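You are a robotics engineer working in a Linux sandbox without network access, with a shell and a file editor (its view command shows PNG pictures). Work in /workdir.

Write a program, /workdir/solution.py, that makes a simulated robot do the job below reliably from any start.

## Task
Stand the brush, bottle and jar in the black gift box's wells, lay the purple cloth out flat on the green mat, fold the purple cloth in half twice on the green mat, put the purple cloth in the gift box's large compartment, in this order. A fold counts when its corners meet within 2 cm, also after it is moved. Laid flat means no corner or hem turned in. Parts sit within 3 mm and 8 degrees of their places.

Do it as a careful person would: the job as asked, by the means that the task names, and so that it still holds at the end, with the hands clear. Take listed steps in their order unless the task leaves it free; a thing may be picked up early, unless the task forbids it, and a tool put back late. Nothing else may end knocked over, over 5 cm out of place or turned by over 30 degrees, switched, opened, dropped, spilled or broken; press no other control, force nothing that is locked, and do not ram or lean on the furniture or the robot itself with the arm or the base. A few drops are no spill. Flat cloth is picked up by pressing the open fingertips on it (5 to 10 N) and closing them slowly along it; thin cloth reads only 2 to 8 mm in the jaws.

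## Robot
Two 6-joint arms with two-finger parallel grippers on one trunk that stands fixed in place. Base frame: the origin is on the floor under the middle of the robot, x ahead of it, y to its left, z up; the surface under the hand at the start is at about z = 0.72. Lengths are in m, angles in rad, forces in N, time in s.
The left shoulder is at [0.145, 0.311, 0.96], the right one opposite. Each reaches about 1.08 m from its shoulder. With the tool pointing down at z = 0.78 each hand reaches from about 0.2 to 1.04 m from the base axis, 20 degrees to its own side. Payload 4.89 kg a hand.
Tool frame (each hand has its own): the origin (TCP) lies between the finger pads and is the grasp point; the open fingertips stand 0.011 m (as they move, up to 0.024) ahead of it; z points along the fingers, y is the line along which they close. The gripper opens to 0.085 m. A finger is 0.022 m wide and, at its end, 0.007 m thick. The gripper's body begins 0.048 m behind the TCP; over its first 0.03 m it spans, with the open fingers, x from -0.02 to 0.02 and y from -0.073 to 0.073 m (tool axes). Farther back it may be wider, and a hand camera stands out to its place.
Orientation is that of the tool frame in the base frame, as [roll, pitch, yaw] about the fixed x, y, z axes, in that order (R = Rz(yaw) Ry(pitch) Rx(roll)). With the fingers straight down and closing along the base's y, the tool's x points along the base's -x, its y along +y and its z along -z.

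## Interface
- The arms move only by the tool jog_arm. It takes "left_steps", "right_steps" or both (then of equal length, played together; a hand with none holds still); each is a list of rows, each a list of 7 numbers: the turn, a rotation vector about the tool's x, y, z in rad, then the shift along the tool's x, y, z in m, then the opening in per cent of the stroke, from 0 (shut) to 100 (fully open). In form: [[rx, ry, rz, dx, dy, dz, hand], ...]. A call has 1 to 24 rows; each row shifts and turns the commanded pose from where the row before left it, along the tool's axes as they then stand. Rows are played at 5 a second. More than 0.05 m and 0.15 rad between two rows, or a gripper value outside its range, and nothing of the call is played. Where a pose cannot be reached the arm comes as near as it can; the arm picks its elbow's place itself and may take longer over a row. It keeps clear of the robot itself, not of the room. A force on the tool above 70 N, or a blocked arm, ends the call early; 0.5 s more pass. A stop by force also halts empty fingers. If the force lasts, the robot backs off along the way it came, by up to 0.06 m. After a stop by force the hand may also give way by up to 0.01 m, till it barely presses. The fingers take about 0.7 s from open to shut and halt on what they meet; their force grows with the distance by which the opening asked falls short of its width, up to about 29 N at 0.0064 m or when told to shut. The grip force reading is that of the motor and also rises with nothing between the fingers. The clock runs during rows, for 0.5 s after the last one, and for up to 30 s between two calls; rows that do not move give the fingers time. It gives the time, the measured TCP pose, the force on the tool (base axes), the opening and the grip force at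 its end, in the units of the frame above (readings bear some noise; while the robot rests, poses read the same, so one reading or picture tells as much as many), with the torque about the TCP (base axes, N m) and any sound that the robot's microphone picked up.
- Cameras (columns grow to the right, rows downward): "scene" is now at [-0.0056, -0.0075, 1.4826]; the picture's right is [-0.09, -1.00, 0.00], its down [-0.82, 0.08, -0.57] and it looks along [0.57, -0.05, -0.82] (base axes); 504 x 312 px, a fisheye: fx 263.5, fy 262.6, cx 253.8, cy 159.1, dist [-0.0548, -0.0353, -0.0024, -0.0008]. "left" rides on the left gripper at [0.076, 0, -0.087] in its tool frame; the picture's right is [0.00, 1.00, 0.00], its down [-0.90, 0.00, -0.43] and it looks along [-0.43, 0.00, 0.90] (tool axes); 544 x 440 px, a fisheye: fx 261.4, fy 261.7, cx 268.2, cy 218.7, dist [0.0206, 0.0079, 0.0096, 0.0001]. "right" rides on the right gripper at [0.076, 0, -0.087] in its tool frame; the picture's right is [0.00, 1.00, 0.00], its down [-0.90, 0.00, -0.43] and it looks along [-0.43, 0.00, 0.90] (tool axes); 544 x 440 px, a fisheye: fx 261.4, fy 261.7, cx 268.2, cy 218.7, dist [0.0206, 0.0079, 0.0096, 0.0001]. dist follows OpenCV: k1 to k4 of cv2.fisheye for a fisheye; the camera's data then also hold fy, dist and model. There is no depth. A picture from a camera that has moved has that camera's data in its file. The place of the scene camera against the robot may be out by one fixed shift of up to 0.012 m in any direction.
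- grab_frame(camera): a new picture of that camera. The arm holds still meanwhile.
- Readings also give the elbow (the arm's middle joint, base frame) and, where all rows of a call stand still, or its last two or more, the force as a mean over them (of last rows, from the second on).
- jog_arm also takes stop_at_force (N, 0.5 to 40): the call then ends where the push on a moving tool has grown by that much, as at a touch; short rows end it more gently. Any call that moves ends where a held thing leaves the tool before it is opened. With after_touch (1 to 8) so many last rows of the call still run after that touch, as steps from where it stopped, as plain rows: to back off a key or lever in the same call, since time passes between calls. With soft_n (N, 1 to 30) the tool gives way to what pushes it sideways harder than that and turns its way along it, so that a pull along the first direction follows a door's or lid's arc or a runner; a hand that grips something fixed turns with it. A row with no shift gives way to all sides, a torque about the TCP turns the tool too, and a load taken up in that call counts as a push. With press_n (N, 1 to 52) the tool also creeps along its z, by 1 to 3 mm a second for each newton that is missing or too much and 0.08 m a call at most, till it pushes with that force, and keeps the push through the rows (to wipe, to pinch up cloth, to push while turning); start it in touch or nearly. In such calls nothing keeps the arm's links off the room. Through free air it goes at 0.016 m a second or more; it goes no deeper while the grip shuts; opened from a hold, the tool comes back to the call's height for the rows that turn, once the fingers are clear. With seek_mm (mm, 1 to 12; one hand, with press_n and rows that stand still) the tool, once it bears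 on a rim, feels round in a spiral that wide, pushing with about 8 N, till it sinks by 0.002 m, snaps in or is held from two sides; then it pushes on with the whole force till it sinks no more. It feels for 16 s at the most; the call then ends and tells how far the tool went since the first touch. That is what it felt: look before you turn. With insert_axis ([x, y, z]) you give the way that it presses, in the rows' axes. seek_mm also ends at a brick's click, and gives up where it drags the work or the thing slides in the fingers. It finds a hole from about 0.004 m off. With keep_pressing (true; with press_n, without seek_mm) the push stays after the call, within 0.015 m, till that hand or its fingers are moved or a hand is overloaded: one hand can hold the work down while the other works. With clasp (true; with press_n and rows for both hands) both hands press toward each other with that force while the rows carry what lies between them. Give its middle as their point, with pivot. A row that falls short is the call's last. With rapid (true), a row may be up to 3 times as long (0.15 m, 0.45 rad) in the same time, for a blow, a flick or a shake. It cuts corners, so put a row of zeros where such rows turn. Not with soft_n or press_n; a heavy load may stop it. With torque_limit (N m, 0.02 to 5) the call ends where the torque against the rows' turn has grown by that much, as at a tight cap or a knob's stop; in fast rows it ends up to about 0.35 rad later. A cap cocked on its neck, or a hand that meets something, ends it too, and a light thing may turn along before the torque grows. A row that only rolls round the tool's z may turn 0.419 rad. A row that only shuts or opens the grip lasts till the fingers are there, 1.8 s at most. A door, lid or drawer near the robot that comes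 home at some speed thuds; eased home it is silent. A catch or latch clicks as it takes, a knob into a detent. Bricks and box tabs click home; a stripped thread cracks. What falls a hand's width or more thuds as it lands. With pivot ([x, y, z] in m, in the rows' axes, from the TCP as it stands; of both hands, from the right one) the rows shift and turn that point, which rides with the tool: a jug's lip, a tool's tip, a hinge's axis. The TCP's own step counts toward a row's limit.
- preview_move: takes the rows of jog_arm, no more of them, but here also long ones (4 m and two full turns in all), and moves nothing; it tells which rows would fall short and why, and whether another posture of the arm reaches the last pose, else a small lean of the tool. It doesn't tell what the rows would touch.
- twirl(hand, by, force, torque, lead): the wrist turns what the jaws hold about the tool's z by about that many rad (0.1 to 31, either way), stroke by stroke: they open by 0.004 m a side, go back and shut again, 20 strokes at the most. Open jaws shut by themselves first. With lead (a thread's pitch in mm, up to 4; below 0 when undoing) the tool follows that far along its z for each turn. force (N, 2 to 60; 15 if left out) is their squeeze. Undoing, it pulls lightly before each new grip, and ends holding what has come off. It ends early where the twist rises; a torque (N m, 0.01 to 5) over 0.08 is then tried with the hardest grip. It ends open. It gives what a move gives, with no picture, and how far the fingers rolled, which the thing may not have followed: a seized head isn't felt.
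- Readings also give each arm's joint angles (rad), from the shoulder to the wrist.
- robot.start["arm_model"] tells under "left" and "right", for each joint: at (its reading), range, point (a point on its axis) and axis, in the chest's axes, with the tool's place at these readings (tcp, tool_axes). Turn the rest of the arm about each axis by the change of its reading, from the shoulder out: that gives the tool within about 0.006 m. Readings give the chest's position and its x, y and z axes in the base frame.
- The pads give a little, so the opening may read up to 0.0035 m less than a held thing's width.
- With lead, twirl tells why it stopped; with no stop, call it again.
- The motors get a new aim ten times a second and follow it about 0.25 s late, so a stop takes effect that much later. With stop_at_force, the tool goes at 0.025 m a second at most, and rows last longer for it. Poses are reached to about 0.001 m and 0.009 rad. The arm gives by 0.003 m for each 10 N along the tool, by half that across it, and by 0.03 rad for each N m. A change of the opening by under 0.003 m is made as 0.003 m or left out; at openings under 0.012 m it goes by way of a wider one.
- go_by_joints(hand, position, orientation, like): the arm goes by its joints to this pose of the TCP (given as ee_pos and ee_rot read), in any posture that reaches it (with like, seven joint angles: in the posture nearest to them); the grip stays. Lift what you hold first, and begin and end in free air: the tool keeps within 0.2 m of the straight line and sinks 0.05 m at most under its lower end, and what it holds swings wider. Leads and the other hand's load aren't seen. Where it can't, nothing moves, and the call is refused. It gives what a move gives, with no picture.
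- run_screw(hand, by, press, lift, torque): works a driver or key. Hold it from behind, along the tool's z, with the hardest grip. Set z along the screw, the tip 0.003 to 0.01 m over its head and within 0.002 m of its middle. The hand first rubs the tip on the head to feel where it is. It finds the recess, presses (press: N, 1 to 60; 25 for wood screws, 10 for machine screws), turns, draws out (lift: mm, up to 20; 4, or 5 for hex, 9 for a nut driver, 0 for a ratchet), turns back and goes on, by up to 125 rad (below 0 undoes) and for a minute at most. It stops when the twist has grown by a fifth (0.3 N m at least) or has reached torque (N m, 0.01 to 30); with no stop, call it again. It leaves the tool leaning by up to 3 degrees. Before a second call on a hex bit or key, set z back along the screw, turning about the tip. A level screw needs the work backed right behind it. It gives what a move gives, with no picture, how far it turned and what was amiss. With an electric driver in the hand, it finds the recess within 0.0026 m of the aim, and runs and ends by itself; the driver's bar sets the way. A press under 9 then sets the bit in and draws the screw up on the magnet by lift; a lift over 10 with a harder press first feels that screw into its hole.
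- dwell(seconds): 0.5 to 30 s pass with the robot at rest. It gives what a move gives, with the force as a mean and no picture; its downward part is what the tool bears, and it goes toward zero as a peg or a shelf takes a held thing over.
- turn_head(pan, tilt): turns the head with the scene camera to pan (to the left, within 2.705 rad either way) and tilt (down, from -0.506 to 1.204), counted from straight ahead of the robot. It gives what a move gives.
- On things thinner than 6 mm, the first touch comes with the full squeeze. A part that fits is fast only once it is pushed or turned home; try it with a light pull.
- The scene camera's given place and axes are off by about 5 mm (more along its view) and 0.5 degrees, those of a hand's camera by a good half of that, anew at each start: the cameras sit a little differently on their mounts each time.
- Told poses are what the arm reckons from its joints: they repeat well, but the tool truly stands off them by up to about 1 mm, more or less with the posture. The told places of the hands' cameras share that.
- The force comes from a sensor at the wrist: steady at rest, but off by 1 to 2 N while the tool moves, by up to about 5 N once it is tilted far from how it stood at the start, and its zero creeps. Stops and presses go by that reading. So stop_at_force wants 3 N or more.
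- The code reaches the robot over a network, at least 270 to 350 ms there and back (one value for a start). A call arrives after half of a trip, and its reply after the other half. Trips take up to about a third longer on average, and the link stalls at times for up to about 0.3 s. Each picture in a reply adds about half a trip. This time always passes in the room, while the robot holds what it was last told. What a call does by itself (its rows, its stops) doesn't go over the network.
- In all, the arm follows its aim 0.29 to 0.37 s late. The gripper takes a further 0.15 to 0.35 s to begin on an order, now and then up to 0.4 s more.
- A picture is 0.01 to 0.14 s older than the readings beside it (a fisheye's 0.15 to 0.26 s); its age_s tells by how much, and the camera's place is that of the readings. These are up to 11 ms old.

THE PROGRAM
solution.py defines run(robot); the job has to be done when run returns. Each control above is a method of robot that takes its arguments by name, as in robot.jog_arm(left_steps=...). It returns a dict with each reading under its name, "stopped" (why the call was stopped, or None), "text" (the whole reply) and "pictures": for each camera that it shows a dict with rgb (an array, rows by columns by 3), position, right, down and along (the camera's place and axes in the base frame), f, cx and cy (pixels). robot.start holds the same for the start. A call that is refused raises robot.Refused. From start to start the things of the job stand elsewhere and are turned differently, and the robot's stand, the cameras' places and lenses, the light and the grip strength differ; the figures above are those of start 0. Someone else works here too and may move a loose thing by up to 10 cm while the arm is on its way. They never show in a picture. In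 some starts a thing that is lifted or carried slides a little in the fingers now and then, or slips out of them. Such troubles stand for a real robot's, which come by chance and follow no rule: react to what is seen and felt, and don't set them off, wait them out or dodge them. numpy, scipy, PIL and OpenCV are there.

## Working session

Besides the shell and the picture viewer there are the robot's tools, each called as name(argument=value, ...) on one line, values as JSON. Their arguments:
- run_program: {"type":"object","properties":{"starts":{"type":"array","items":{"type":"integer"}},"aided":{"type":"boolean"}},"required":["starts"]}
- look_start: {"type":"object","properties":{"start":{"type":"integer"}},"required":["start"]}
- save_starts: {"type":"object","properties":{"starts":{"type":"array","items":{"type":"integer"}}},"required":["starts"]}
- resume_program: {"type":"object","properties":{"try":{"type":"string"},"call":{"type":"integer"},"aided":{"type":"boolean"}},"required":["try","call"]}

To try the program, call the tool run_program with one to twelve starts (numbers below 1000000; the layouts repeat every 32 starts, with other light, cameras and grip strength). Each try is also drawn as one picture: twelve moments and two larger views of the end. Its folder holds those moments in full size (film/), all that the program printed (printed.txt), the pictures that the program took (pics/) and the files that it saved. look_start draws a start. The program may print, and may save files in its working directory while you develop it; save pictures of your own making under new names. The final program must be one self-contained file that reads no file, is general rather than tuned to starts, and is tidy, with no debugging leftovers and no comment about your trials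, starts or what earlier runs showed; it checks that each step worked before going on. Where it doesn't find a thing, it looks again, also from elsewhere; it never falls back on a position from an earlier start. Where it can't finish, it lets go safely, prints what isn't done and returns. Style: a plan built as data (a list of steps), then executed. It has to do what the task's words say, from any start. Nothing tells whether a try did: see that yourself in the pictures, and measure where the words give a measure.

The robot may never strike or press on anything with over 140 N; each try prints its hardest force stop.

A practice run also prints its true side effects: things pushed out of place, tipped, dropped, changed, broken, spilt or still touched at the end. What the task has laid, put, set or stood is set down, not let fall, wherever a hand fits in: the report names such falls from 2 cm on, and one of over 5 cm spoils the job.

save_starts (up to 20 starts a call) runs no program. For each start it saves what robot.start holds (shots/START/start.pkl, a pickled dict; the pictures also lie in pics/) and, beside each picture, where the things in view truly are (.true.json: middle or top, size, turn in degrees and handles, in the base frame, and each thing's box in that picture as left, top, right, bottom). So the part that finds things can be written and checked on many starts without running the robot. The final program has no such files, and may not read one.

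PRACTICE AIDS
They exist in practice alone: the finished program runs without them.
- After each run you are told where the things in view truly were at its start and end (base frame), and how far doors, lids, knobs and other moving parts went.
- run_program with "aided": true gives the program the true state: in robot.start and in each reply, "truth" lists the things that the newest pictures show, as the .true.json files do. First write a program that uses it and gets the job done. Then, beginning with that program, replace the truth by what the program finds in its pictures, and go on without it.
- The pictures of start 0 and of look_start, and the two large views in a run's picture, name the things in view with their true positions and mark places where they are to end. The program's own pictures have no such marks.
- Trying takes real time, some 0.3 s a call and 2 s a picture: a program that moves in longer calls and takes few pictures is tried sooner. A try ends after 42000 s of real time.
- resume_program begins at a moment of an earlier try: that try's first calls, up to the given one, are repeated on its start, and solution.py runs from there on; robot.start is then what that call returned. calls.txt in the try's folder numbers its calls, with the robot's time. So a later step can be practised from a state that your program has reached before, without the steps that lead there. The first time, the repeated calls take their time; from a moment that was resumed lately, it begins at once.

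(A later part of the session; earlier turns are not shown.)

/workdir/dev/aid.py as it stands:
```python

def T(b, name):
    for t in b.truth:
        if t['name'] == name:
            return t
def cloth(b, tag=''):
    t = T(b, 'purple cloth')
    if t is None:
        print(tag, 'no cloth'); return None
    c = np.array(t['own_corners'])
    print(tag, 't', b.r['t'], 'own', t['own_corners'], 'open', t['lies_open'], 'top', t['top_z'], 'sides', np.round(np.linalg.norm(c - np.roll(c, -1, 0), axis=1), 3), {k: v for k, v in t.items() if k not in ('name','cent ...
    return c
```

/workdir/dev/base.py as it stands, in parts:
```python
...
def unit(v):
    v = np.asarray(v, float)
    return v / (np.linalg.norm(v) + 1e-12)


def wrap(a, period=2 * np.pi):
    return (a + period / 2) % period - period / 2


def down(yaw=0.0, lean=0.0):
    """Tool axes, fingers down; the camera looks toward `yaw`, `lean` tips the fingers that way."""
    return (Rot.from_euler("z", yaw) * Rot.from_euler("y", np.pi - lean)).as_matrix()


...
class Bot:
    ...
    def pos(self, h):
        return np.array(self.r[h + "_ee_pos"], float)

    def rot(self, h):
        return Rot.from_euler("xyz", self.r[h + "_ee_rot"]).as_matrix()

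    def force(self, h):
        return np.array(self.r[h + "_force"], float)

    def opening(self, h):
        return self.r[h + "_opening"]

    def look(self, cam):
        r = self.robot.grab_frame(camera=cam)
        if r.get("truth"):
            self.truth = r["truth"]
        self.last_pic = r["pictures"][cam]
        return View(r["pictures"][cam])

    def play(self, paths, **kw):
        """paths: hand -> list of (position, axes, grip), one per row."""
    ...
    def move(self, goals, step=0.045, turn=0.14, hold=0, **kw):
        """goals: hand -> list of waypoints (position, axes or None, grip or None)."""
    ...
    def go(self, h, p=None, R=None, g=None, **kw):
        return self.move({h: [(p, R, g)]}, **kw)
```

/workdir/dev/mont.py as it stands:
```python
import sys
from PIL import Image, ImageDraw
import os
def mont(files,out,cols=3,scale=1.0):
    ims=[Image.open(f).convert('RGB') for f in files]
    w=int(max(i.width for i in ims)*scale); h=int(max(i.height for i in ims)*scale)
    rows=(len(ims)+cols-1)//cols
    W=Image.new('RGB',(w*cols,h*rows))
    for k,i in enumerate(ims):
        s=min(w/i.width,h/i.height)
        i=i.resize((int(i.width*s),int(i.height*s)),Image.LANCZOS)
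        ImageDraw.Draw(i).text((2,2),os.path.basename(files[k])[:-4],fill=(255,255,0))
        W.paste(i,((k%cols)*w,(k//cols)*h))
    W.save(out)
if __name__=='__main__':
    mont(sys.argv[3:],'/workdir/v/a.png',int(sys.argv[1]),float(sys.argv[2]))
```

run_program(starts=[4], aided=true)

```text
start 4: the program ran to its end; ended at 29 s after 15 calls; force stops 0; side effects: none; picture: runs/005_start4/film.png
truly, at the start (base frame, m): black gift box middle [0.513, -0.368, 0.743], turned -93.0 degrees; velvet brush middle [0.376, -0.25, 0.743], turned -173.0 degrees; cleaner bottle middle [0.329, -0.432, 0.766], turned 108.0 degrees; stylus gel jar middle [0.341, -0.353, 0.74], turned 72.0 degrees; purple cloth middle [0.636, 0.308, 0.742], its own corners [[0.543, 0.268, 0.721], [0.634, 0.323, 0.721], [0.65, 0.391, 0.722], [0.638, 0.231, 0.721]], 21% lying open; green mat top [0.44, 0.01, 0.72], turned -90.0 degrees; gift box's large compartment top [0.515, -0.323, 0.732], turned -93.0 degrees; care set board middle [0.458, -0.366, 0.724], turned -93.0 degrees; orange t-shirt middle [0.741, -0.602, 0.752], its own corners (two of the hem, then the upper outer ends) [[0.745, -0.681, 0.721], [0.737, -0.609, 0.721], [0.839, -0.553, 0.721], [0.664, -0.657, 0.721]], the middle of its top edge [0.763, -0.518, 0.725], 20% lying open
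truly, at the end (base frame, m): black gift box middle [0.513, -0.368, 0.743], turned -93.0 degrees; velvet brush middle [0.376, -0.25, 0.743], turned -173.0 degrees; cleaner bottle middle [0.329, -0.432, 0.766], turned 108.0 degrees; stylus gel jar middle [0.341, -0.353, 0.74], turned 72.0 degrees; purple cloth middle [0.526, -0.013, 0.734], its own corners [[0.419, -0.072, 0.721], [0.533, 0.051, 0.721], [0.582, 0.075, 0.721], [0.555, -0.025, 0.721]], 29% lying open; green mat top [0.44, 0.01, 0.72], turned -90.0 degrees; gift box's large compartment top [0.515, -0.323, 0.732], turned -93.0 degrees; care set board middle [0.458, -0.366, 0.724], turned -93.0 degrees; orange t-shirt middle [0.741, -0.602, 0.752], its own corners (two of the hem, then the upper outer ends) [[0.745, -0.681, 0.721], [0.737, -0.609, 0.721], [0.839, -0.553, 0.721], [0.664, -0.657, 0.721]], the middle of its top edge [0.763, -0.518, 0.725], 20% lying open
truly, parts that move: white carton left bottom flap turns from 90 (shut) to 0 (open) degrees: 0 at the start, 0 to 0 on the way, 0 at the end; white carton back bottom flap turns from 90 (shut) to 0 (open) degrees: 0 at the start, 0 to 0 on the way, 0 at the end
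 t 0.0 own [[0.543, 0.268, 0.721], [0.634, 0.323, 0.721], [0.65, 0.391, 0.722], [0.638, 0.231, 0.721]] open 0.21 top 0.79 sides [0.106 0.07  0.16  0.102] {}
stopped in row 8 (left hand): the force on the tool changed by as much as was asked; the commanded pose now lies on the row's line, as far along as the tool got [0.555  0.2695 0.7445] [-0.3 -0.7  1.9]
0.0031 [0.5558 0.2698 0.7483] [-0.5 -0.6 10.8]
0.0031
hang t 13.9 own [[0.521, 0.074, 1.17], [0.549, 0.081, 1.021], [0.529, 0.097, 1.008], [0.565, 0.068, 1.02]] open 0.12 top 1.202 sides [0.152 0.029 0.048 0.156] {}
shaken t 19.2 own [[0.522, 0.069, 1.161], [0.578, 0.095, 1.018], [0.602, 0.118, 0.918], [0.589, 0.067, 1.016]] open 0.11 top 1.202 sides [0.156 0.105 0.111 0.16 ] {}
laid t 28.0 own [[0.419, -0.072, 0.721], [0.533, 0.051, 0.721], [0.582, 0.075, 0.721], [0.555, -0.025, 0.721]] open 0.29 top 0.779 sides [0.168 0.055 0.104 0.144] {}
389.9620909690857
```

```bash
cd /workdir; R=$(ls -d runs/* | tail -1); python3 dev/mont.py 4 0.9 $(ls $R/pics/*.png | tail -n +4)
```

```text
(no output)
```

View /workdir/v/a.png

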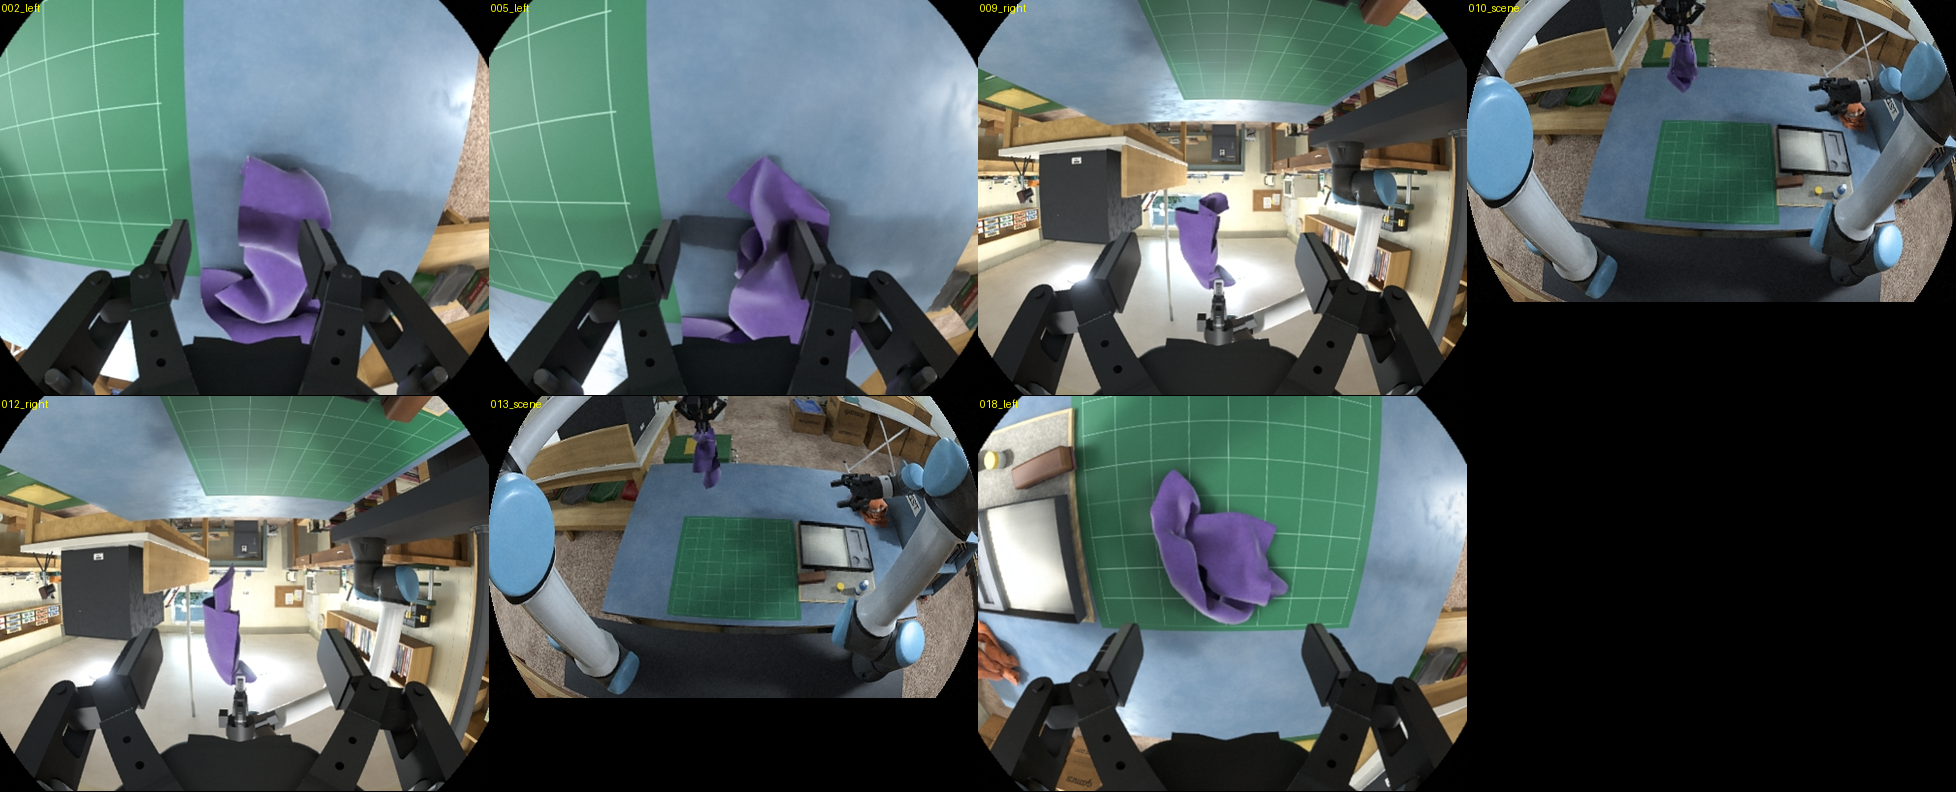

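```bash
cd /workdir && which gcc cc g++ clang; python3 -c "import mujoco" 2>&1 | tail -1; python3 --version
cat > dev/e3.py <<'E'
def purple(rgb):
    f = cv2.GaussianBlur(rgb.astype(np.float32), (0, 0), 0.8) + 4
    return (f[..., 0] > 1.08 * f[..., 1]) & (f[..., 2] > 1.25 * f[..., 1])

def run(robot):
    t0 = time.time()
    b = Bot(robot)
    def tick(tag): print('   [%s] sim %.1f real %.0f' % (tag, b.r['t'], time.time() - t0))
    c = cloth(b)
    ctr = np.array(T(b, 'purple cloth')['centre']); mat = np.array(T(b, 'green mat')['top'])
    h, o = ('left', 'right') if ctr[1] > 0 else ('right', 'left')
    sg = 1 if h == 'left' else -1
    H = np.array([0.5, 0.1 * sg - 0.05, 1.17])
    b.move({h: [(ctr + [0, 0, 0.17], down(0), 50)], o: [(b.pos(o) * [1, 1, 0] + [0, 0, 1.1], None), (H + [0, -sg * 0.25, -0.17], down(sg * 1.57, 1.0))]})
    tick('over')
    v = b.look(h)
    tick('pic')
    c = cloth(b)
    k = np.argmax(np.linalg.norm(c[:, :2] - ctr[:2], axis=1))
    d = unit((ctr - c[k]) * [1, 1, 0])
    p = c[k] + 0.02 * d
    yaw = wrap(np.arctan2(d[1], d[0]), np.pi)
    b.go(h, [p[0], p[1], 0.765], down(yaw), 55)
    tick('near')
    r = b.go(h, [p[0], p[1], 0.73], step=0.01, stop_at_force=4); print(r['stopped'] and r['stopped'][:20], b.pos(h), b.force(h))
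    tick('touch')
    P, R = b.pos(h), b.rot(h)
    r = b.play({h: [(P, R, g) for g in (55, 55, 45, 35, 25, 15, 5, 0, 0)]}, press_n=7); print(r['stopped'], b.pos(h), b.force(h), b.opening(h))
    tick('pinch')
    b.move({h: [(P + [0, 0, 0.25], None), (H, down(0))]}); print(b.opening(h))
    tick('lift')
    b.look(o); cloth(b, 'hang')
    p = b.pos(h); R = b.rot(h)
    path = []
    for i in range(3):
        path += [(p + [0, 0, -0.12], R, 0)] * 1 + [(p, R, 0)] * 1
    path += [(p, R, 0)] * 3
    b.play({h: path}, rapid=True)
    tick('shake')
    b.look(o); cloth(b, 'shaken')
    b.go(h, None, down(1.5), turn=0.4); b.look(o); cloth(b, 'turn')
    tick('turn')
    a = mat + [0.0, -sg * 0.12, 0]; e = mat + [0.0, sg * 0.2, 0]
    if h == 'right':
        a = mat + [0, 0.12, 0]; e = mat + [0, -0.2, 0]
    b.move({o: [(b.pos(o) + [0, -sg * 0.15, 0.1], down(0))], h: [(a + [0, 0, 0.34], None), ((a + e) / 2 + [0, 0, 0.1], None), (e + [0, 0, 0.035], None)]})
    tick('lay')
    b.go(h, None, None, 60, hold=2)
    b.go(h, mat + [0, sg * 0.05, 0.22], down(0), 100)
    b.look(h); cloth(b, 'laid')
    tick('end')
E
cat dev/base.py dev/aid.py dev/e3.py > solution.py
```

```text
Python 3.13.15
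which: no gcc in (/usr/local/sbin:/usr/local/bin:/usr/sbin:/usr/bin:/sbin:/bin)
which: no cc in (/usr/local/sbin:/usr/local/bin:/usr/sbin:/usr/bin:/sbin:/bin)
which: no g++ in (/usr/local/sbin:/usr/local/bin:/usr/sbin:/usr/bin:/sbin:/bin)
which: no clang in (/usr/local/sbin:/usr/local/bin:/usr/sbin:/usr/bin:/sbin:/bin)
```

run_program(starts=[7,9,12,1,8,13], aided=true)

```text
start 7: the program ran to its end; ended at 34 s after 15 calls; force stops 0; side effects: none; picture: runs/006_start7/film.png
truly, at the start (base frame, m): black gift box middle [0.511, -0.369, 0.743], turned -85.0 degrees; velvet brush middle [0.334, -0.25, 0.743], turned 12.0 degrees; cleaner bottle middle [0.374, -0.367, 0.766], turned 177.0 degrees; stylus gel jar middle [0.368, -0.494, 0.74], turned -48.0 degrees; purple cloth middle [0.644, 0.309, 0.744], its own corners [[0.517, 0.267, 0.731], [0.661, 0.279, 0.721], [0.695, 0.431, 0.723], [0.653, 0.242, 0.721]], 18% lying open; green mat top [0.44, 0.01, 0.72], turned -90.0 degrees; gift box's large compartment top [0.506, -0.324, 0.732], turned -85.0 degrees; care set board middle [0.456, -0.374, 0.724], turned -85.0 degrees; orange t-shirt middle [0.741, -0.602, 0.752], its own corners (two of the hem, then the upper outer ends) [[0.745, -0.681, 0.721], [0.737, -0.609, 0.721], [0.839, -0.553, 0.721], [0.664, -0.657, 0.721]], the middle of its top edge [0.763, -0.518, 0.725], 20% lying open
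truly, at the end (base frame, m): black gift box middle [0.511, -0.369, 0.743], turned -85.0 degrees; velvet brush middle [0.334, -0.25, 0.743], turned 12.0 degrees; cleaner bottle middle [0.374, -0.367, 0.766], turned 177.0 degrees; stylus gel jar middle [0.368, -0.494, 0.74], turned -48.0 degrees; purple cloth middle [0.449, 0.085, 0.727], its own corners [[0.457, 0.263, 0.761], [0.473, -0.006, 0.735], [0.424, 0.021, 0.721], [0.462, 0.029, 0.728]], 44% lying open; green mat top [0.44, 0.01, 0.72], turned -90.0 degrees; gift box's large compartment top [0.506, -0.324, 0.732], turned -85.0 degrees; care set board middle [0.456, -0.374, 0.724], turned -85.0 degrees
truly, parts that move: white carton left bottom flap turns from 90 (shut) to 0 (open) degrees: 0 at the start, 0 to 0 on the way, 0 at the end
 t 0.0 own [[0.517, 0.267, 0.731], [0.661, 0.279, 0.721], [0.695, 0.431, 0.723], [0.653, 0.242, 0.721]] open 0.18 top 0.806 sides [0.145 0.156 0.194 0.139] {}
   [over] sim 4.2 real 8
   [pic] sim 4.2 real 11
 t 4.2 own [[0.517, 0.267, 0.731], [0.661, 0.279, 0.721], [0.695, 0.431, 0.723], [0.653, 0.242, 0.721]] open 0.18 top 0.806 sides [0.145 0.156 0.194 0.139] {}
   [near] sim 6.8 real 16
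stopped in row 4 (le [0.5365 0.2735 0.7414] [0.  0.3 0.5]
   [touch] sim 9.0 real 26
None [0.5363 0.2734 0.7441] [-1.   0.2  5.7] 0.0017
   [pinch] sim 12.6 real 46
0.0017
   [lift] sim 16.2 real 74
hang t 16.2 own [[0.487, 0.049, 1.158], [0.506, 0.013, 0.903], [0.62, 0.119, 0.859], [0.455, 0.049, 0.944]] open 0.13 top 1.182 sides [0.258 0.162 0.198 0.216] {}
   [shake] sim 19.5 real 96
shaken t 19.5 own [[0.488, 0.049, 1.159], [0.544, 0.009, 0.903], [0.603, 0.095, 0.827], [0.488, 0.061, 0.937]] open 0.13 top 1.183 sides [0.265 0.129 0.163 0.222] {}
turn t 21.9 own [[0.501, 0.036, 1.159], [0.558, 0.083, 0.903], [0.482, 0.153, 0.823], [0.486, 0.042, 0.937]] open 0.13 top 1.182 sides [0.266 0.131 0.159 0.223] {}
   [turn] sim 21.9 real 118
   [lay] sim 28.2 real 160
laid t 33.8 own [[0.457, 0.263, 0.761], [0.473, -0.006, 0.735], [0.424, 0.021, 0.721], [0.462, 0.029, 0.728]] open 0.44 top 0.761 sides [0.271 0.058 0.039 0.236] {}
   [end] sim 33.8 real 188

start 9: the program ran to its end; ended at 40 s after 15 calls; force stops 0; side effects: none; picture: runs/006_start9/film.png
truly, at the start (base frame, m): black gift box middle [0.562, -0.319, 0.743], turned 156.0 degrees; velvet brush middle [0.337, -0.239, 0.743], turned -16.0 degrees; cleaner bottle middle [0.335, -0.392, 0.766], turned -95.0 degrees; stylus gel jar middle [0.329, -0.471, 0.74], turned -95.0 degrees; purple cloth middle [0.7, 0.307, 0.743], its own corners [[0.605, 0.272, 0.721], [0.705, 0.296, 0.721], [0.753, 0.392, 0.725], [0.719, 0.233, 0.721]], 18% lying open; green mat top [0.44, 0.01, 0.72], turned -90.0 degrees; gift box's large compartment top [0.604, -0.337, 0.732], turned 156.0 degrees; orange t-shirt middle [0.741, -0.602, 0.752], its own corners (two of the hem, then the upper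 outer ends) [[0.745, -0.681, 0.721], [0.737, -0.609, 0.721], [0.839, -0.553, 0.721], [0.664, -0.657, 0.721]], the middle of its top edge [0.763, -0.518, 0.725], 20% lying open; care set board middle [0.456, -0.357, 0.724], turned -95.0 degrees
truly, at the end (base frame, m): black gift box middle [0.562, -0.319, 0.743], turned 156.0 degrees; velvet brush middle [0.337, -0.239, 0.743], turned -16.0 degrees; cleaner bottle middle [0.335, -0.392, 0.766], turned -95.0 degrees; stylus gel jar middle [0.329, -0.471, 0.74], turned -95.0 degrees; purple cloth middle [0.463, 0.144, 0.731], its own corners [[0.377, 0.141, 0.744], [0.477, 0.071, 0.747], [0.455, -0.005, 0.721], [0.564, 0.117, 0.722]], 34% lying open; green mat top [0.44, 0.01, 0.72], turned -90.0 degrees; gift box's large compartment top [0.604, -0.337, 0.732], turned 156.0 degrees; care set board middle [0.456, -0.357, 0.724], turned -95.0 degrees
truly, parts that move: white carton left bottom flap turns from 90 (shut) to 0 (open) degrees: 0 at the start, 0 to 0 on the way, 0 at the end
 t 0.0 own [[0.605, 0.272, 0.721], [0.705, 0.296, 0.721], [0.753, 0.392, 0.725], [0.719, 0.233, 0.721]] open 0.18 top 0.799 sides [0.103 0.107 0.163 0.12 ] {}
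   [over] sim 4.9 real 10
   [pic] sim 4.9 real 13
 t 4.9 own [[0.605, 0.272, 0.721], [0.705, 0.296, 0.721], [0.753, 0.392, 0.725], [0.719, 0.233, 0.721]] open 0.18 top 0.799 sides [0.103 0.107 0.163 0.12 ] {}
   [near] sim 7.2 real 19
stopped in row 3 (le [0.6238 0.2789 0.7481] [ 0.2 -0.8  1.9]
   [touch] sim 9.2 real 34
None [0.6246 0.2793 0.7497] [-1.7  0.   7.5] 0.0072
   [pinch] sim 17.6 real 127
0.0029
   [lift] sim 21.2 real 162
hang t 21.2 own [[0.437, 0.013, 1.115], [0.481, 0.041, 0.976], [0.551, 0.048, 0.887], [0.502, 0.018, 0.99]] open 0.12 top 1.171 sides [0.148 0.113 0.118 0.141] {}
   [shake] sim 24.6 real 193
shaken t 24.6 own [[0.437, 0.014, 1.115], [0.486, 0.038, 0.972], [0.534, 0.044, 0.886], [0.5, 0.004, 0.993]] open 0.11 top 1.17 sides [0.153 0.099 0.119 0.138] {}
turn t 27.0 own [[0.526, -0.023, 1.115], [0.515, 0.032, 0.972], [0.515, 0.082, 0.886], [0.551, 0.049, 0.994]] open 0.12 top 1.17 sides [0.154 0.099 0.119 0.143] {}
   [turn] sim 27.0 real 220
   [lay] sim 33.4 real 273
laid t 39.0 own [[0.377, 0.141, 0.744], [0.477, 0.071, 0.747], [0.455, -0.005, 0.721], [0.564, 0.117, 0.722]] open 0.34 top 0.762 sides [0.122 0.083 0.164 0.19 ] {}
   [end] sim 39.0 real 302

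start 12: the program ran to its end; ended at 35 s after 15 calls; force stops 0; side effects: none; picture: runs/006_start12/film.png
truly, at the start (base frame, m): black gift box middle [0.503, -0.361, 0.743], turned -81.0 degrees; velvet brush middle [0.355, -0.332, 0.743], turned -159.0 degrees; cleaner bottle middle [0.339, -0.432, 0.766], turned -81.0 degrees; stylus gel jar middle [0.383, -0.473, 0.74], turned -109.0 degrees; purple cloth middle [0.71, 0.35, 0.739], its own corners [[0.59, 0.335, 0.721], [0.709, 0.337, 0.721], [0.804, 0.45, 0.726], [0.687, 0.289, 0.721]], 26% lying open; green mat top [0.44, 0.01, 0.72], turned -90.0 degrees; gift box's large compartment top [0.496, -0.317, 0.732], turned -81.0 degrees; care set board middle [0.448, -0.369, 0.724], turned -81.0 degrees; orange t-shirt middle [0.741, -0.602, 0.752], its own corners (two of the hem, then the upper outer ends) [[0.745, -0.681, 0.721], [0.737, -0.609, 0.721], [0.839, -0.553, 0.721], [0.664, -0.657, 0.721]], the middle of its top edge [0.763, -0.518, 0.725], 20% lying open
truly, at the end (base frame, m): black gift box middle [0.503, -0.361, 0.743], turned -81.0 degrees; velvet brush middle [0.355, -0.332, 0.743], turned -159.0 degrees; cleaner bottle middle [0.339, -0.432, 0.766], turned -81.0 degrees; stylus gel jar middle [0.383, -0.473, 0.74], turned -109.0 degrees; purple cloth middle [0.435, 0.035, 0.733], its own corners [[0.511, 0.037, 0.724], [0.385, -0.001, 0.721], [0.438, 0.226, 0.721], [0.437, 0.012, 0.721]], 34% lying open; green mat top [0.44, 0.01, 0.72], turned -90.0 degrees; gift box's large compartment top [0.496, -0.317, 0.732], turned -81.0 degrees; care set board middle [0.448, -0.369, 0.724], turned -81.0 degrees
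truly, parts that move: white carton left bottom flap turns from 90 (shut) to 0 (open) degrees: 0 at the start, 0 to 0 on the way, 0 at the end
 t 0.0 own [[0.59, 0.335, 0.721], [0.709, 0.337, 0.721], [0.804, 0.45, 0.726], [0.687, 0.289, 0.721]] open 0.26 top 0.771 sides [0.119 0.148 0.199 0.107] {}
   [over] sim 4.8 real 9
   [pic] sim 4.8 real 12
 t 4.8 own [[0.59, 0.335, 0.721], [0.709, 0.337, 0.721], [0.804, 0.45, 0.726], [0.687, 0.289, 0.721]] open 0.26 top 0.771 sides [0.119 0.148 0.199 0.107] {}
   [near] sim 7.5 real 17
stopped in row 4 (le [0.7908 0.4357 0.7428] [-0.3 -0.2  1.6]
   [touch] sim 9.6 real 27
None [0.7912 0.4358 0.7457] [0.8 1.1 7.4] 0.008
   [pinch] sim 12.7 real 50
0.0021
   [lift] sim 17.3 real 83
hang t 17.3 own [[0.413, 0.08, 0.781], [0.555, 0.022, 0.927], [0.515, 0.053, 1.129], [0.474, -0.012, 0.887]] open 0.13 top 1.154 sides [0.212 0.208 0.254 0.153] {}
   [shake] sim 20.4 real 104
shaken t 20.4 own [[0.442, 0.007, 0.783], [0.547, 0.059, 0.923], [0.515, 0.053, 1.129], [0.49, 0.013, 0.885]] open 0.12 top 1.154 sides [0.183 0.209 0.249 0.113] {}
turn t 22.6 own [[0.562, 0.033, 0.784], [0.434, 0.078, 0.925], [0.498, 0.056, 1.124], [0.511, 0.06, 0.884]] open 0.12 top 1.154 sides [0.196 0.21  0.24  0.115] {}
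   [turn] sim 22.6 real 123
   [lay] sim 28.8 real 162
laid t 34.1 own [[0.511, 0.037, 0.724], [0.385, -0.001, 0.721], [0.438, 0.226, 0.721], [0.437, 0.012, 0.721]] open 0.34 top 0.765 sides [0.132 0.233 0.214 0.078] {}
   [end] sim 34.1 real 180

start 1: the program ran to its end; ended at 36 s after 15 calls; force stops 0; side effects: none; picture: runs/006_start1/film.png
truly, at the start (base frame, m): black gift box middle [0.748, 0.044, 0.743], turned -89.0 degrees; velvet brush middle [0.906, 0.008, 0.743], turned 154.0 degrees; cleaner bottle middle [0.889, 0.136, 0.766], turned 81.0 degrees; stylus gel jar middle [0.909, 0.203, 0.74], turned -132.0 degrees; purple cloth middle [0.528, -0.641, 0.737], its own corners [[0.635, -0.635, 0.721], [0.548, -0.647, 0.721], [0.413, -0.718, 0.721], [0.521, -0.542, 0.721]], 24% lying open; green mat top [0.76, -0.31, 0.72], turned 90.0 degrees; gift box's large compartment top [0.747, 0.089, 0.732], turned -89.0 degrees; paperback book middle [0.528, 0.58, 0.93], turned 90.0 degrees; paperback book middle [0.533, 0.582, 0.906], turned 94.0 degrees; paperback book middle [0.528, 0.577, 0.879], turned 91.0 degrees; paperback book middle [0.528, 0.578, 0.852], turned 91.0 degrees; orange t-shirt middle [0.459, 0.302, 0.752], its own corners (two of the hem, then the upper outer ends) [[0.455, 0.381, 0.721], [0.463, 0.309, 0.721], [0.361, 0.253, 0.721], [0.536, 0.357, 0.721]], the middle of its top edge [0.437, 0.218, 0.725], 20% lying open
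truly, at the end (base frame, m): black gift box middle [0.748, 0.044, 0.743], turned -89.0 degrees; velvet brush middle [0.906, 0.008, 0.743], turned 154.0 degrees; cleaner bottle middle [0.889, 0.136, 0.766], turned 81.0 degrees; stylus gel jar middle [0.909, 0.203, 0.74], turned -132.0 degrees; purple cloth middle [0.742, -0.322, 0.729], its own corners [[0.609, -0.19, 0.721], [0.809, -0.268, 0.741], [0.766, -0.527, 0.731], [0.83, -0.277, 0.721]], 40% lying open; green mat top [0.76, -0.31, 0.72], turned 90.0 degrees; gift box's large compartment top [0.747, 0.089, 0.732], turned -89.0 degrees; orange t-shirt middle [0.459, 0.302, 0.752], its own corners (two of the hem, then the upper outer ends) [[0.455, 0.381, 0.721], [0.463, 0.309, 0.721], [0.361, 0.253, 0.721], [0.536, 0.357, 0.721]], the middle of its top edge [0.437, 0.218, 0.725], 20% lying open; paperback book middle [0.528, 0.58, 0.93], turned 90.0 degrees; paperback book middle [0.533, 0.582, 0.906], turned 94.0 degrees; paperback book middle [0.528, 0.577, 0.879], turned 91.0 degrees; paperback book middle [0.528, 0.578, 0.852], turned 91.0 degrees
 t 0.0 own [[0.635, -0.635, 0.721], [0.548, -0.647, 0.721], [0.413, -0.718, 0.721], [0.521, -0.542, 0.721]] open 0.24 top 0.792 sides [0.088 0.153 0.206 0.147] {}
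   [over] sim 4.7 real 10
   [pic] sim 4.7 real 12
 t 4.7 own [[0.635, -0.635, 0.721], [0.548, -0.647, 0.721], [0.413, -0.718, 0.721], [0.521, -0.542, 0.721]] open 0.24 top 0.792 sides [0.088 0.153 0.206 0.147] {}
   [near] sim 7.1 real 19
stopped in row 4 (ri [ 0.4294 -0.7071  0.7433] [ 0.  -0.4  2.4]
   [touch] sim 9.2 real 31
None [ 0.43   -0.7062  0.7496] [ 0.1  2.4 10. ] 0.0029
   [pinch] sim 13.4 real 60
0.0016
   [lift] sim 18.4 real 94
hang t 18.4 own [[0.588, -0.134, 0.755], [0.527, -0.202, 0.902], [0.479, -0.147, 1.138], [0.501, -0.244, 0.867]] open 0.12 top 1.145 sides [0.173 0.247 0.289 0.179] {}
   [shake] sim 21.6 real 117
shaken t 21.6 own [[0.57, -0.105, 0.756], [0.539, -0.185, 0.9], [0.479, -0.147, 1.138], [0.488, -0.214, 0.859]] open 0.12 top 1.145 sides [0.168 0.248 0.287 0.171] {}
turn t 23.8 own [[0.437, -0.098, 0.756], [0.545, -0.098, 0.901], [0.497, -0.166, 1.138], [0.565, -0.16, 0.858]] open 0.12 top 1.145 sides [0.181 0.251 0.288 0.175] {}
   [turn] sim 23.8 real 136
   [lay] sim 30.0 real 178
laid t 35.5 own [[0.609, -0.19, 0.721], [0.809, -0.268, 0.741], [0.766, -0.527, 0.731], [0.83, -0.277, 0.721]] open 0.4 top 0.759 sides [0.216 0.263 0.258 0.238] {}
   [end] sim 35.5 real 197

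start 8: the program ran to its end; ended at 38 s after 15 calls; force stops 0; side effects: none; picture: runs/006_start8/film.png
truly, at the start (base frame, m): black gift box middle [0.733, 0.214, 0.743], turned 86.0 degrees; velvet brush middle [0.896, 0.095, 0.743], turned -147.0 degrees; cleaner bottle middle [0.894, 0.18, 0.766], turned -3.0 degrees; stylus gel jar middle [0.899, 0.253, 0.74], turned -101.0 degrees; purple cloth middle [0.455, -0.531, 0.737], its own corners [[0.56, -0.538, 0.766], [0.45, -0.533, 0.721], [0.385, -0.631, 0.721], [0.499, -0.439, 0.721]], 24% lying open; green mat top [0.76, -0.21, 0.72], turned 90.0 degrees; gift box's large compartment top [0.73, 0.169, 0.732], turned 86.0 degrees; paperback book middle [0.528, 0.68, 0.93], turned 90.0 degrees; paperback book middle [0.533, 0.682, 0.906], turned 94.0 degrees; paperback book middle [0.528, 0.677, 0.879], turned 91.0 degrees; paperback book middle [0.528, 0.678, 0.852], turned 91.0 degrees; orange t-shirt middle [0.459, 0.402, 0.752], its own corners (two of the hem, then the upper outer ends) [[0.455, 0.481, 0.721], [0.463, 0.409, 0.721], [0.361, 0.353, 0.721], [0.536, 0.457, 0.721]], the middle of its top edge [0.437, 0.318, 0.725], 20% lying open
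truly, at the end (base frame, m): black gift box middle [0.733, 0.214, 0.743], turned 86.0 degrees; velvet brush middle [0.896, 0.095, 0.743], turned -147.0 degrees; cleaner bottle middle [0.894, 0.18, 0.766], turned -3.0 degrees; stylus gel jar middle [0.899, 0.253, 0.74], turned -101.0 degrees; purple cloth middle [0.763, -0.217, 0.73], its own corners [[0.692, -0.126, 0.721], [0.792, -0.161, 0.721], [0.766, -0.427, 0.739], [0.798, -0.182, 0.722]], 34% lying open; green mat top [0.76, -0.21, 0.72], turned 90.0 degrees; gift box's large compartment top [0.73, 0.169, 0.732], turned 86.0 degrees; orange t-shirt middle [0.459, 0.402, 0.752], its own corners (two of the hem, then the upper outer ends) [[0.455, 0.481, 0.721], [0.463, 0.409, 0.721], [0.361, 0.353, 0.721], [0.536, 0.457, 0.721]], the middle of its top edge [0.437, 0.318, 0.725], 20% lying open
 t 0.0 own [[0.56, -0.538, 0.766], [0.45, -0.533, 0.721], [0.385, -0.631, 0.721], [0.499, -0.439, 0.721]] open 0.24 top 0.772 sides [0.119 0.118 0.223 0.125] {}
   [over] sim 4.8 real 9
   [pic] sim 4.8 real 12
 t 4.8 own [[0.56, -0.538, 0.766], [0.45, -0.533, 0.721], [0.385, -0.631, 0.721], [0.499, -0.439, 0.721]] open 0.24 top 0.772 sides [0.119 0.118 0.223 0.125] {}
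   [near] sim 7.6 real 18
stopped in row 4 (ri [ 0.3963 -0.6146  0.7426] [-0.7 -1.   1.7]
   [touch] sim 9.7 real 25
None [ 0.3961 -0.6142  0.7451] [-1.5  2.7 18.1] 0.0023
   [pinch] sim 14.5 real 57
0.0023
   [lift] sim 19.9 real 98
hang t 19.9 own [[0.529, -0.18, 0.774], [0.527, -0.174, 0.888], [0.486, -0.152, 1.16], [0.536, -0.182, 0.907]] open 0.09 top 1.16 sides [0.114 0.276 0.26  0.133] {}
   [shake] sim 24.0 real 129
shaken t 24.0 own [[0.518, -0.193, 0.781], [0.521, -0.182, 0.888], [0.486, -0.151, 1.16], [0.531, -0.192, 0.909]] open 0.09 top 1.16 sides [0.108 0.276 0.258 0.129] {}
turn t 26.2 own [[0.547, -0.135, 0.778], [0.546, -0.122, 0.889], [0.502, -0.166, 1.16], [0.546, -0.119, 0.906]] open 0.09 top 1.16 sides [0.112 0.278 0.262 0.129] {}
   [turn] sim 26.2 real 148
   [lay] sim 32.3 real 187
laid t 37.6 own [[0.692, -0.126, 0.721], [0.792, -0.161, 0.721], [0.766, -0.427, 0.739], [0.798, -0.182, 0.722]] open 0.34 top 0.753 sides [0.106 0.268 0.248 0.12 ] {}
   [end] sim 37.6 real 205

start 13: the program ran to its end; ended at 40 s after 15 calls; force stops 0; side effects: none; picture: runs/006_start13/film.png
truly, at the start (base frame, m): black gift box middle [0.537, -0.314, 0.743], turned 160.0 degrees; velvet brush middle [0.337, -0.295, 0.743], turned -2.0 degrees; cleaner bottle middle [0.332, -0.415, 0.766], turned -92.0 degrees; stylus gel jar middle [0.367, -0.489, 0.74], turned -63.0 degrees; purple cloth middle [0.73, 0.31, 0.741], its own corners [[0.623, 0.308, 0.726], [0.736, 0.311, 0.721], [0.825, 0.399, 0.724], [0.692, 0.253, 0.721]], 19% lying open; green mat top [0.44, 0.01, 0.72], turned -90.0 degrees; gift box's large compartment top [0.579, -0.329, 0.732], turned 160.0 degrees; care set board middle [0.452, -0.374, 0.724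], turned -92.0 degrees; orange t-shirt middle [0.741, -0.602, 0.752], its own corners (two of the hem, then the upper outer ends) [[0.745, -0.681, 0.721], [0.737, -0.609, 0.721], [0.839, -0.553, 0.721], [0.664, -0.657, 0.721]], the middle of its top edge [0.763, -0.518, 0.725], 20% lying open
truly, at the end (base frame, m): black gift box middle [0.537, -0.314, 0.743], turned 160.0 degrees; velvet brush middle [0.337, -0.295, 0.743], turned -2.0 degrees; cleaner bottle middle [0.332, -0.415, 0.766], turned -92.0 degrees; stylus gel jar middle [0.367, -0.489, 0.74], turned -63.0 degrees; purple cloth middle [0.435, 0.031, 0.728], its own corners [[0.46, -0.002, 0.721], [0.421, -0.052, 0.739], [0.432, 0.234, 0.726], [0.421, -0.042, 0.743]], 30% lying open; green mat top [0.44, 0.01, 0.72], turned -90.0 degrees; gift box's large compartment top [0.579, -0.329, 0.732], turned 160.0 degrees; care set board middle [0.452, -0.374, 0.724], turned -92.0 degrees
truly, parts that move: white carton left bottom flap turns from 90 (shut) to 0 (open) degrees: 0 at the start, 0 to 0 on the way, 0 at the end
 t 0.0 own [[0.623, 0.308, 0.726], [0.736, 0.311, 0.721], [0.825, 0.399, 0.724], [0.692, 0.253, 0.721]] open 0.19 top 0.779 sides [0.113 0.125 0.198 0.088] {}
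   [over] sim 4.4 real 8
   [pic] sim 4.4 real 11
 t 4.4 own [[0.623, 0.308, 0.726], [0.736, 0.311, 0.721], [0.825, 0.399, 0.724], [0.692, 0.253, 0.721]] open 0.19 top 0.779 sides [0.113 0.125 0.198 0.088] {}
   [near] sim 7.0 real 16
stopped in row 4 (le [0.8107 0.3855 0.7431] [0.7 1.1 1.4]
   [touch] sim 9.1 real 26
None [0.8114 0.3855 0.7458] [ 1.5 -0.8  6.7] 0.0035
   [pinch] sim 17.8 real 110
0.002
   [lift] sim 22.7 real 144
hang t 22.7 own [[0.5, 0.068, 0.774], [0.488, 0.035, 0.881], [0.526, 0.043, 1.146], [0.426, 0.056, 0.915]] open 0.11 top 1.155 sides [0.113 0.268 0.252 0.16 ] {}
   [shake] sim 25.9 real 166
shaken t 25.9 own [[0.513, 0.088, 0.781], [0.511, 0.064, 0.88], [0.526, 0.044, 1.146], [0.454, 0.083, 0.914]] open 0.11 top 1.155 sides [0.102 0.267 0.246 0.146] {}
turn t 28.1 own [[0.451, 0.03, 0.78], [0.474, 0.032, 0.88], [0.506, 0.076, 1.146], [0.481, 0.0, 0.913]] open 0.1 top 1.155 sides [0.103 0.272 0.246 0.14 ] {}
   [turn] sim 28.1 real 186
   [lay] sim 34.2 real 228
laid t 39.4 own [[0.46, -0.002, 0.721], [0.421, -0.052, 0.739], [0.432, 0.234, 0.726], [0.421, -0.042, 0.743]] open 0.3 top 0.751 sides [0.066 0.287 0.277 0.06 ] {}
   [end] sim 39.4 real 247
```

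```bash
cd /workdir; ls runs
```

```text
003_start4
004_start4
005_start4
006_start1
006_start12
006_start13
006_start7
006_start8
006_start9
```

```bash
cd /workdir
python3 - <<'E'
import glob,sys
sys.path.insert(0,'dev')
from PIL import Image
rows=[]
W=Image.new('RGB',(6*320,330*4))
for j,s in enumerate([7,9,12,1,8,13]):
    f=sorted(glob.glob(f'runs/006_start{s}/pics/*.png'))[3:]
    for i,k in enumerate([0,2,3,4]):
        im=Image.open(f[k]).crop((112,10,432,340))
        W.paste(im,(j*320,i*330))
W.save('v/a.png')
E
```

```text
(no output)
```

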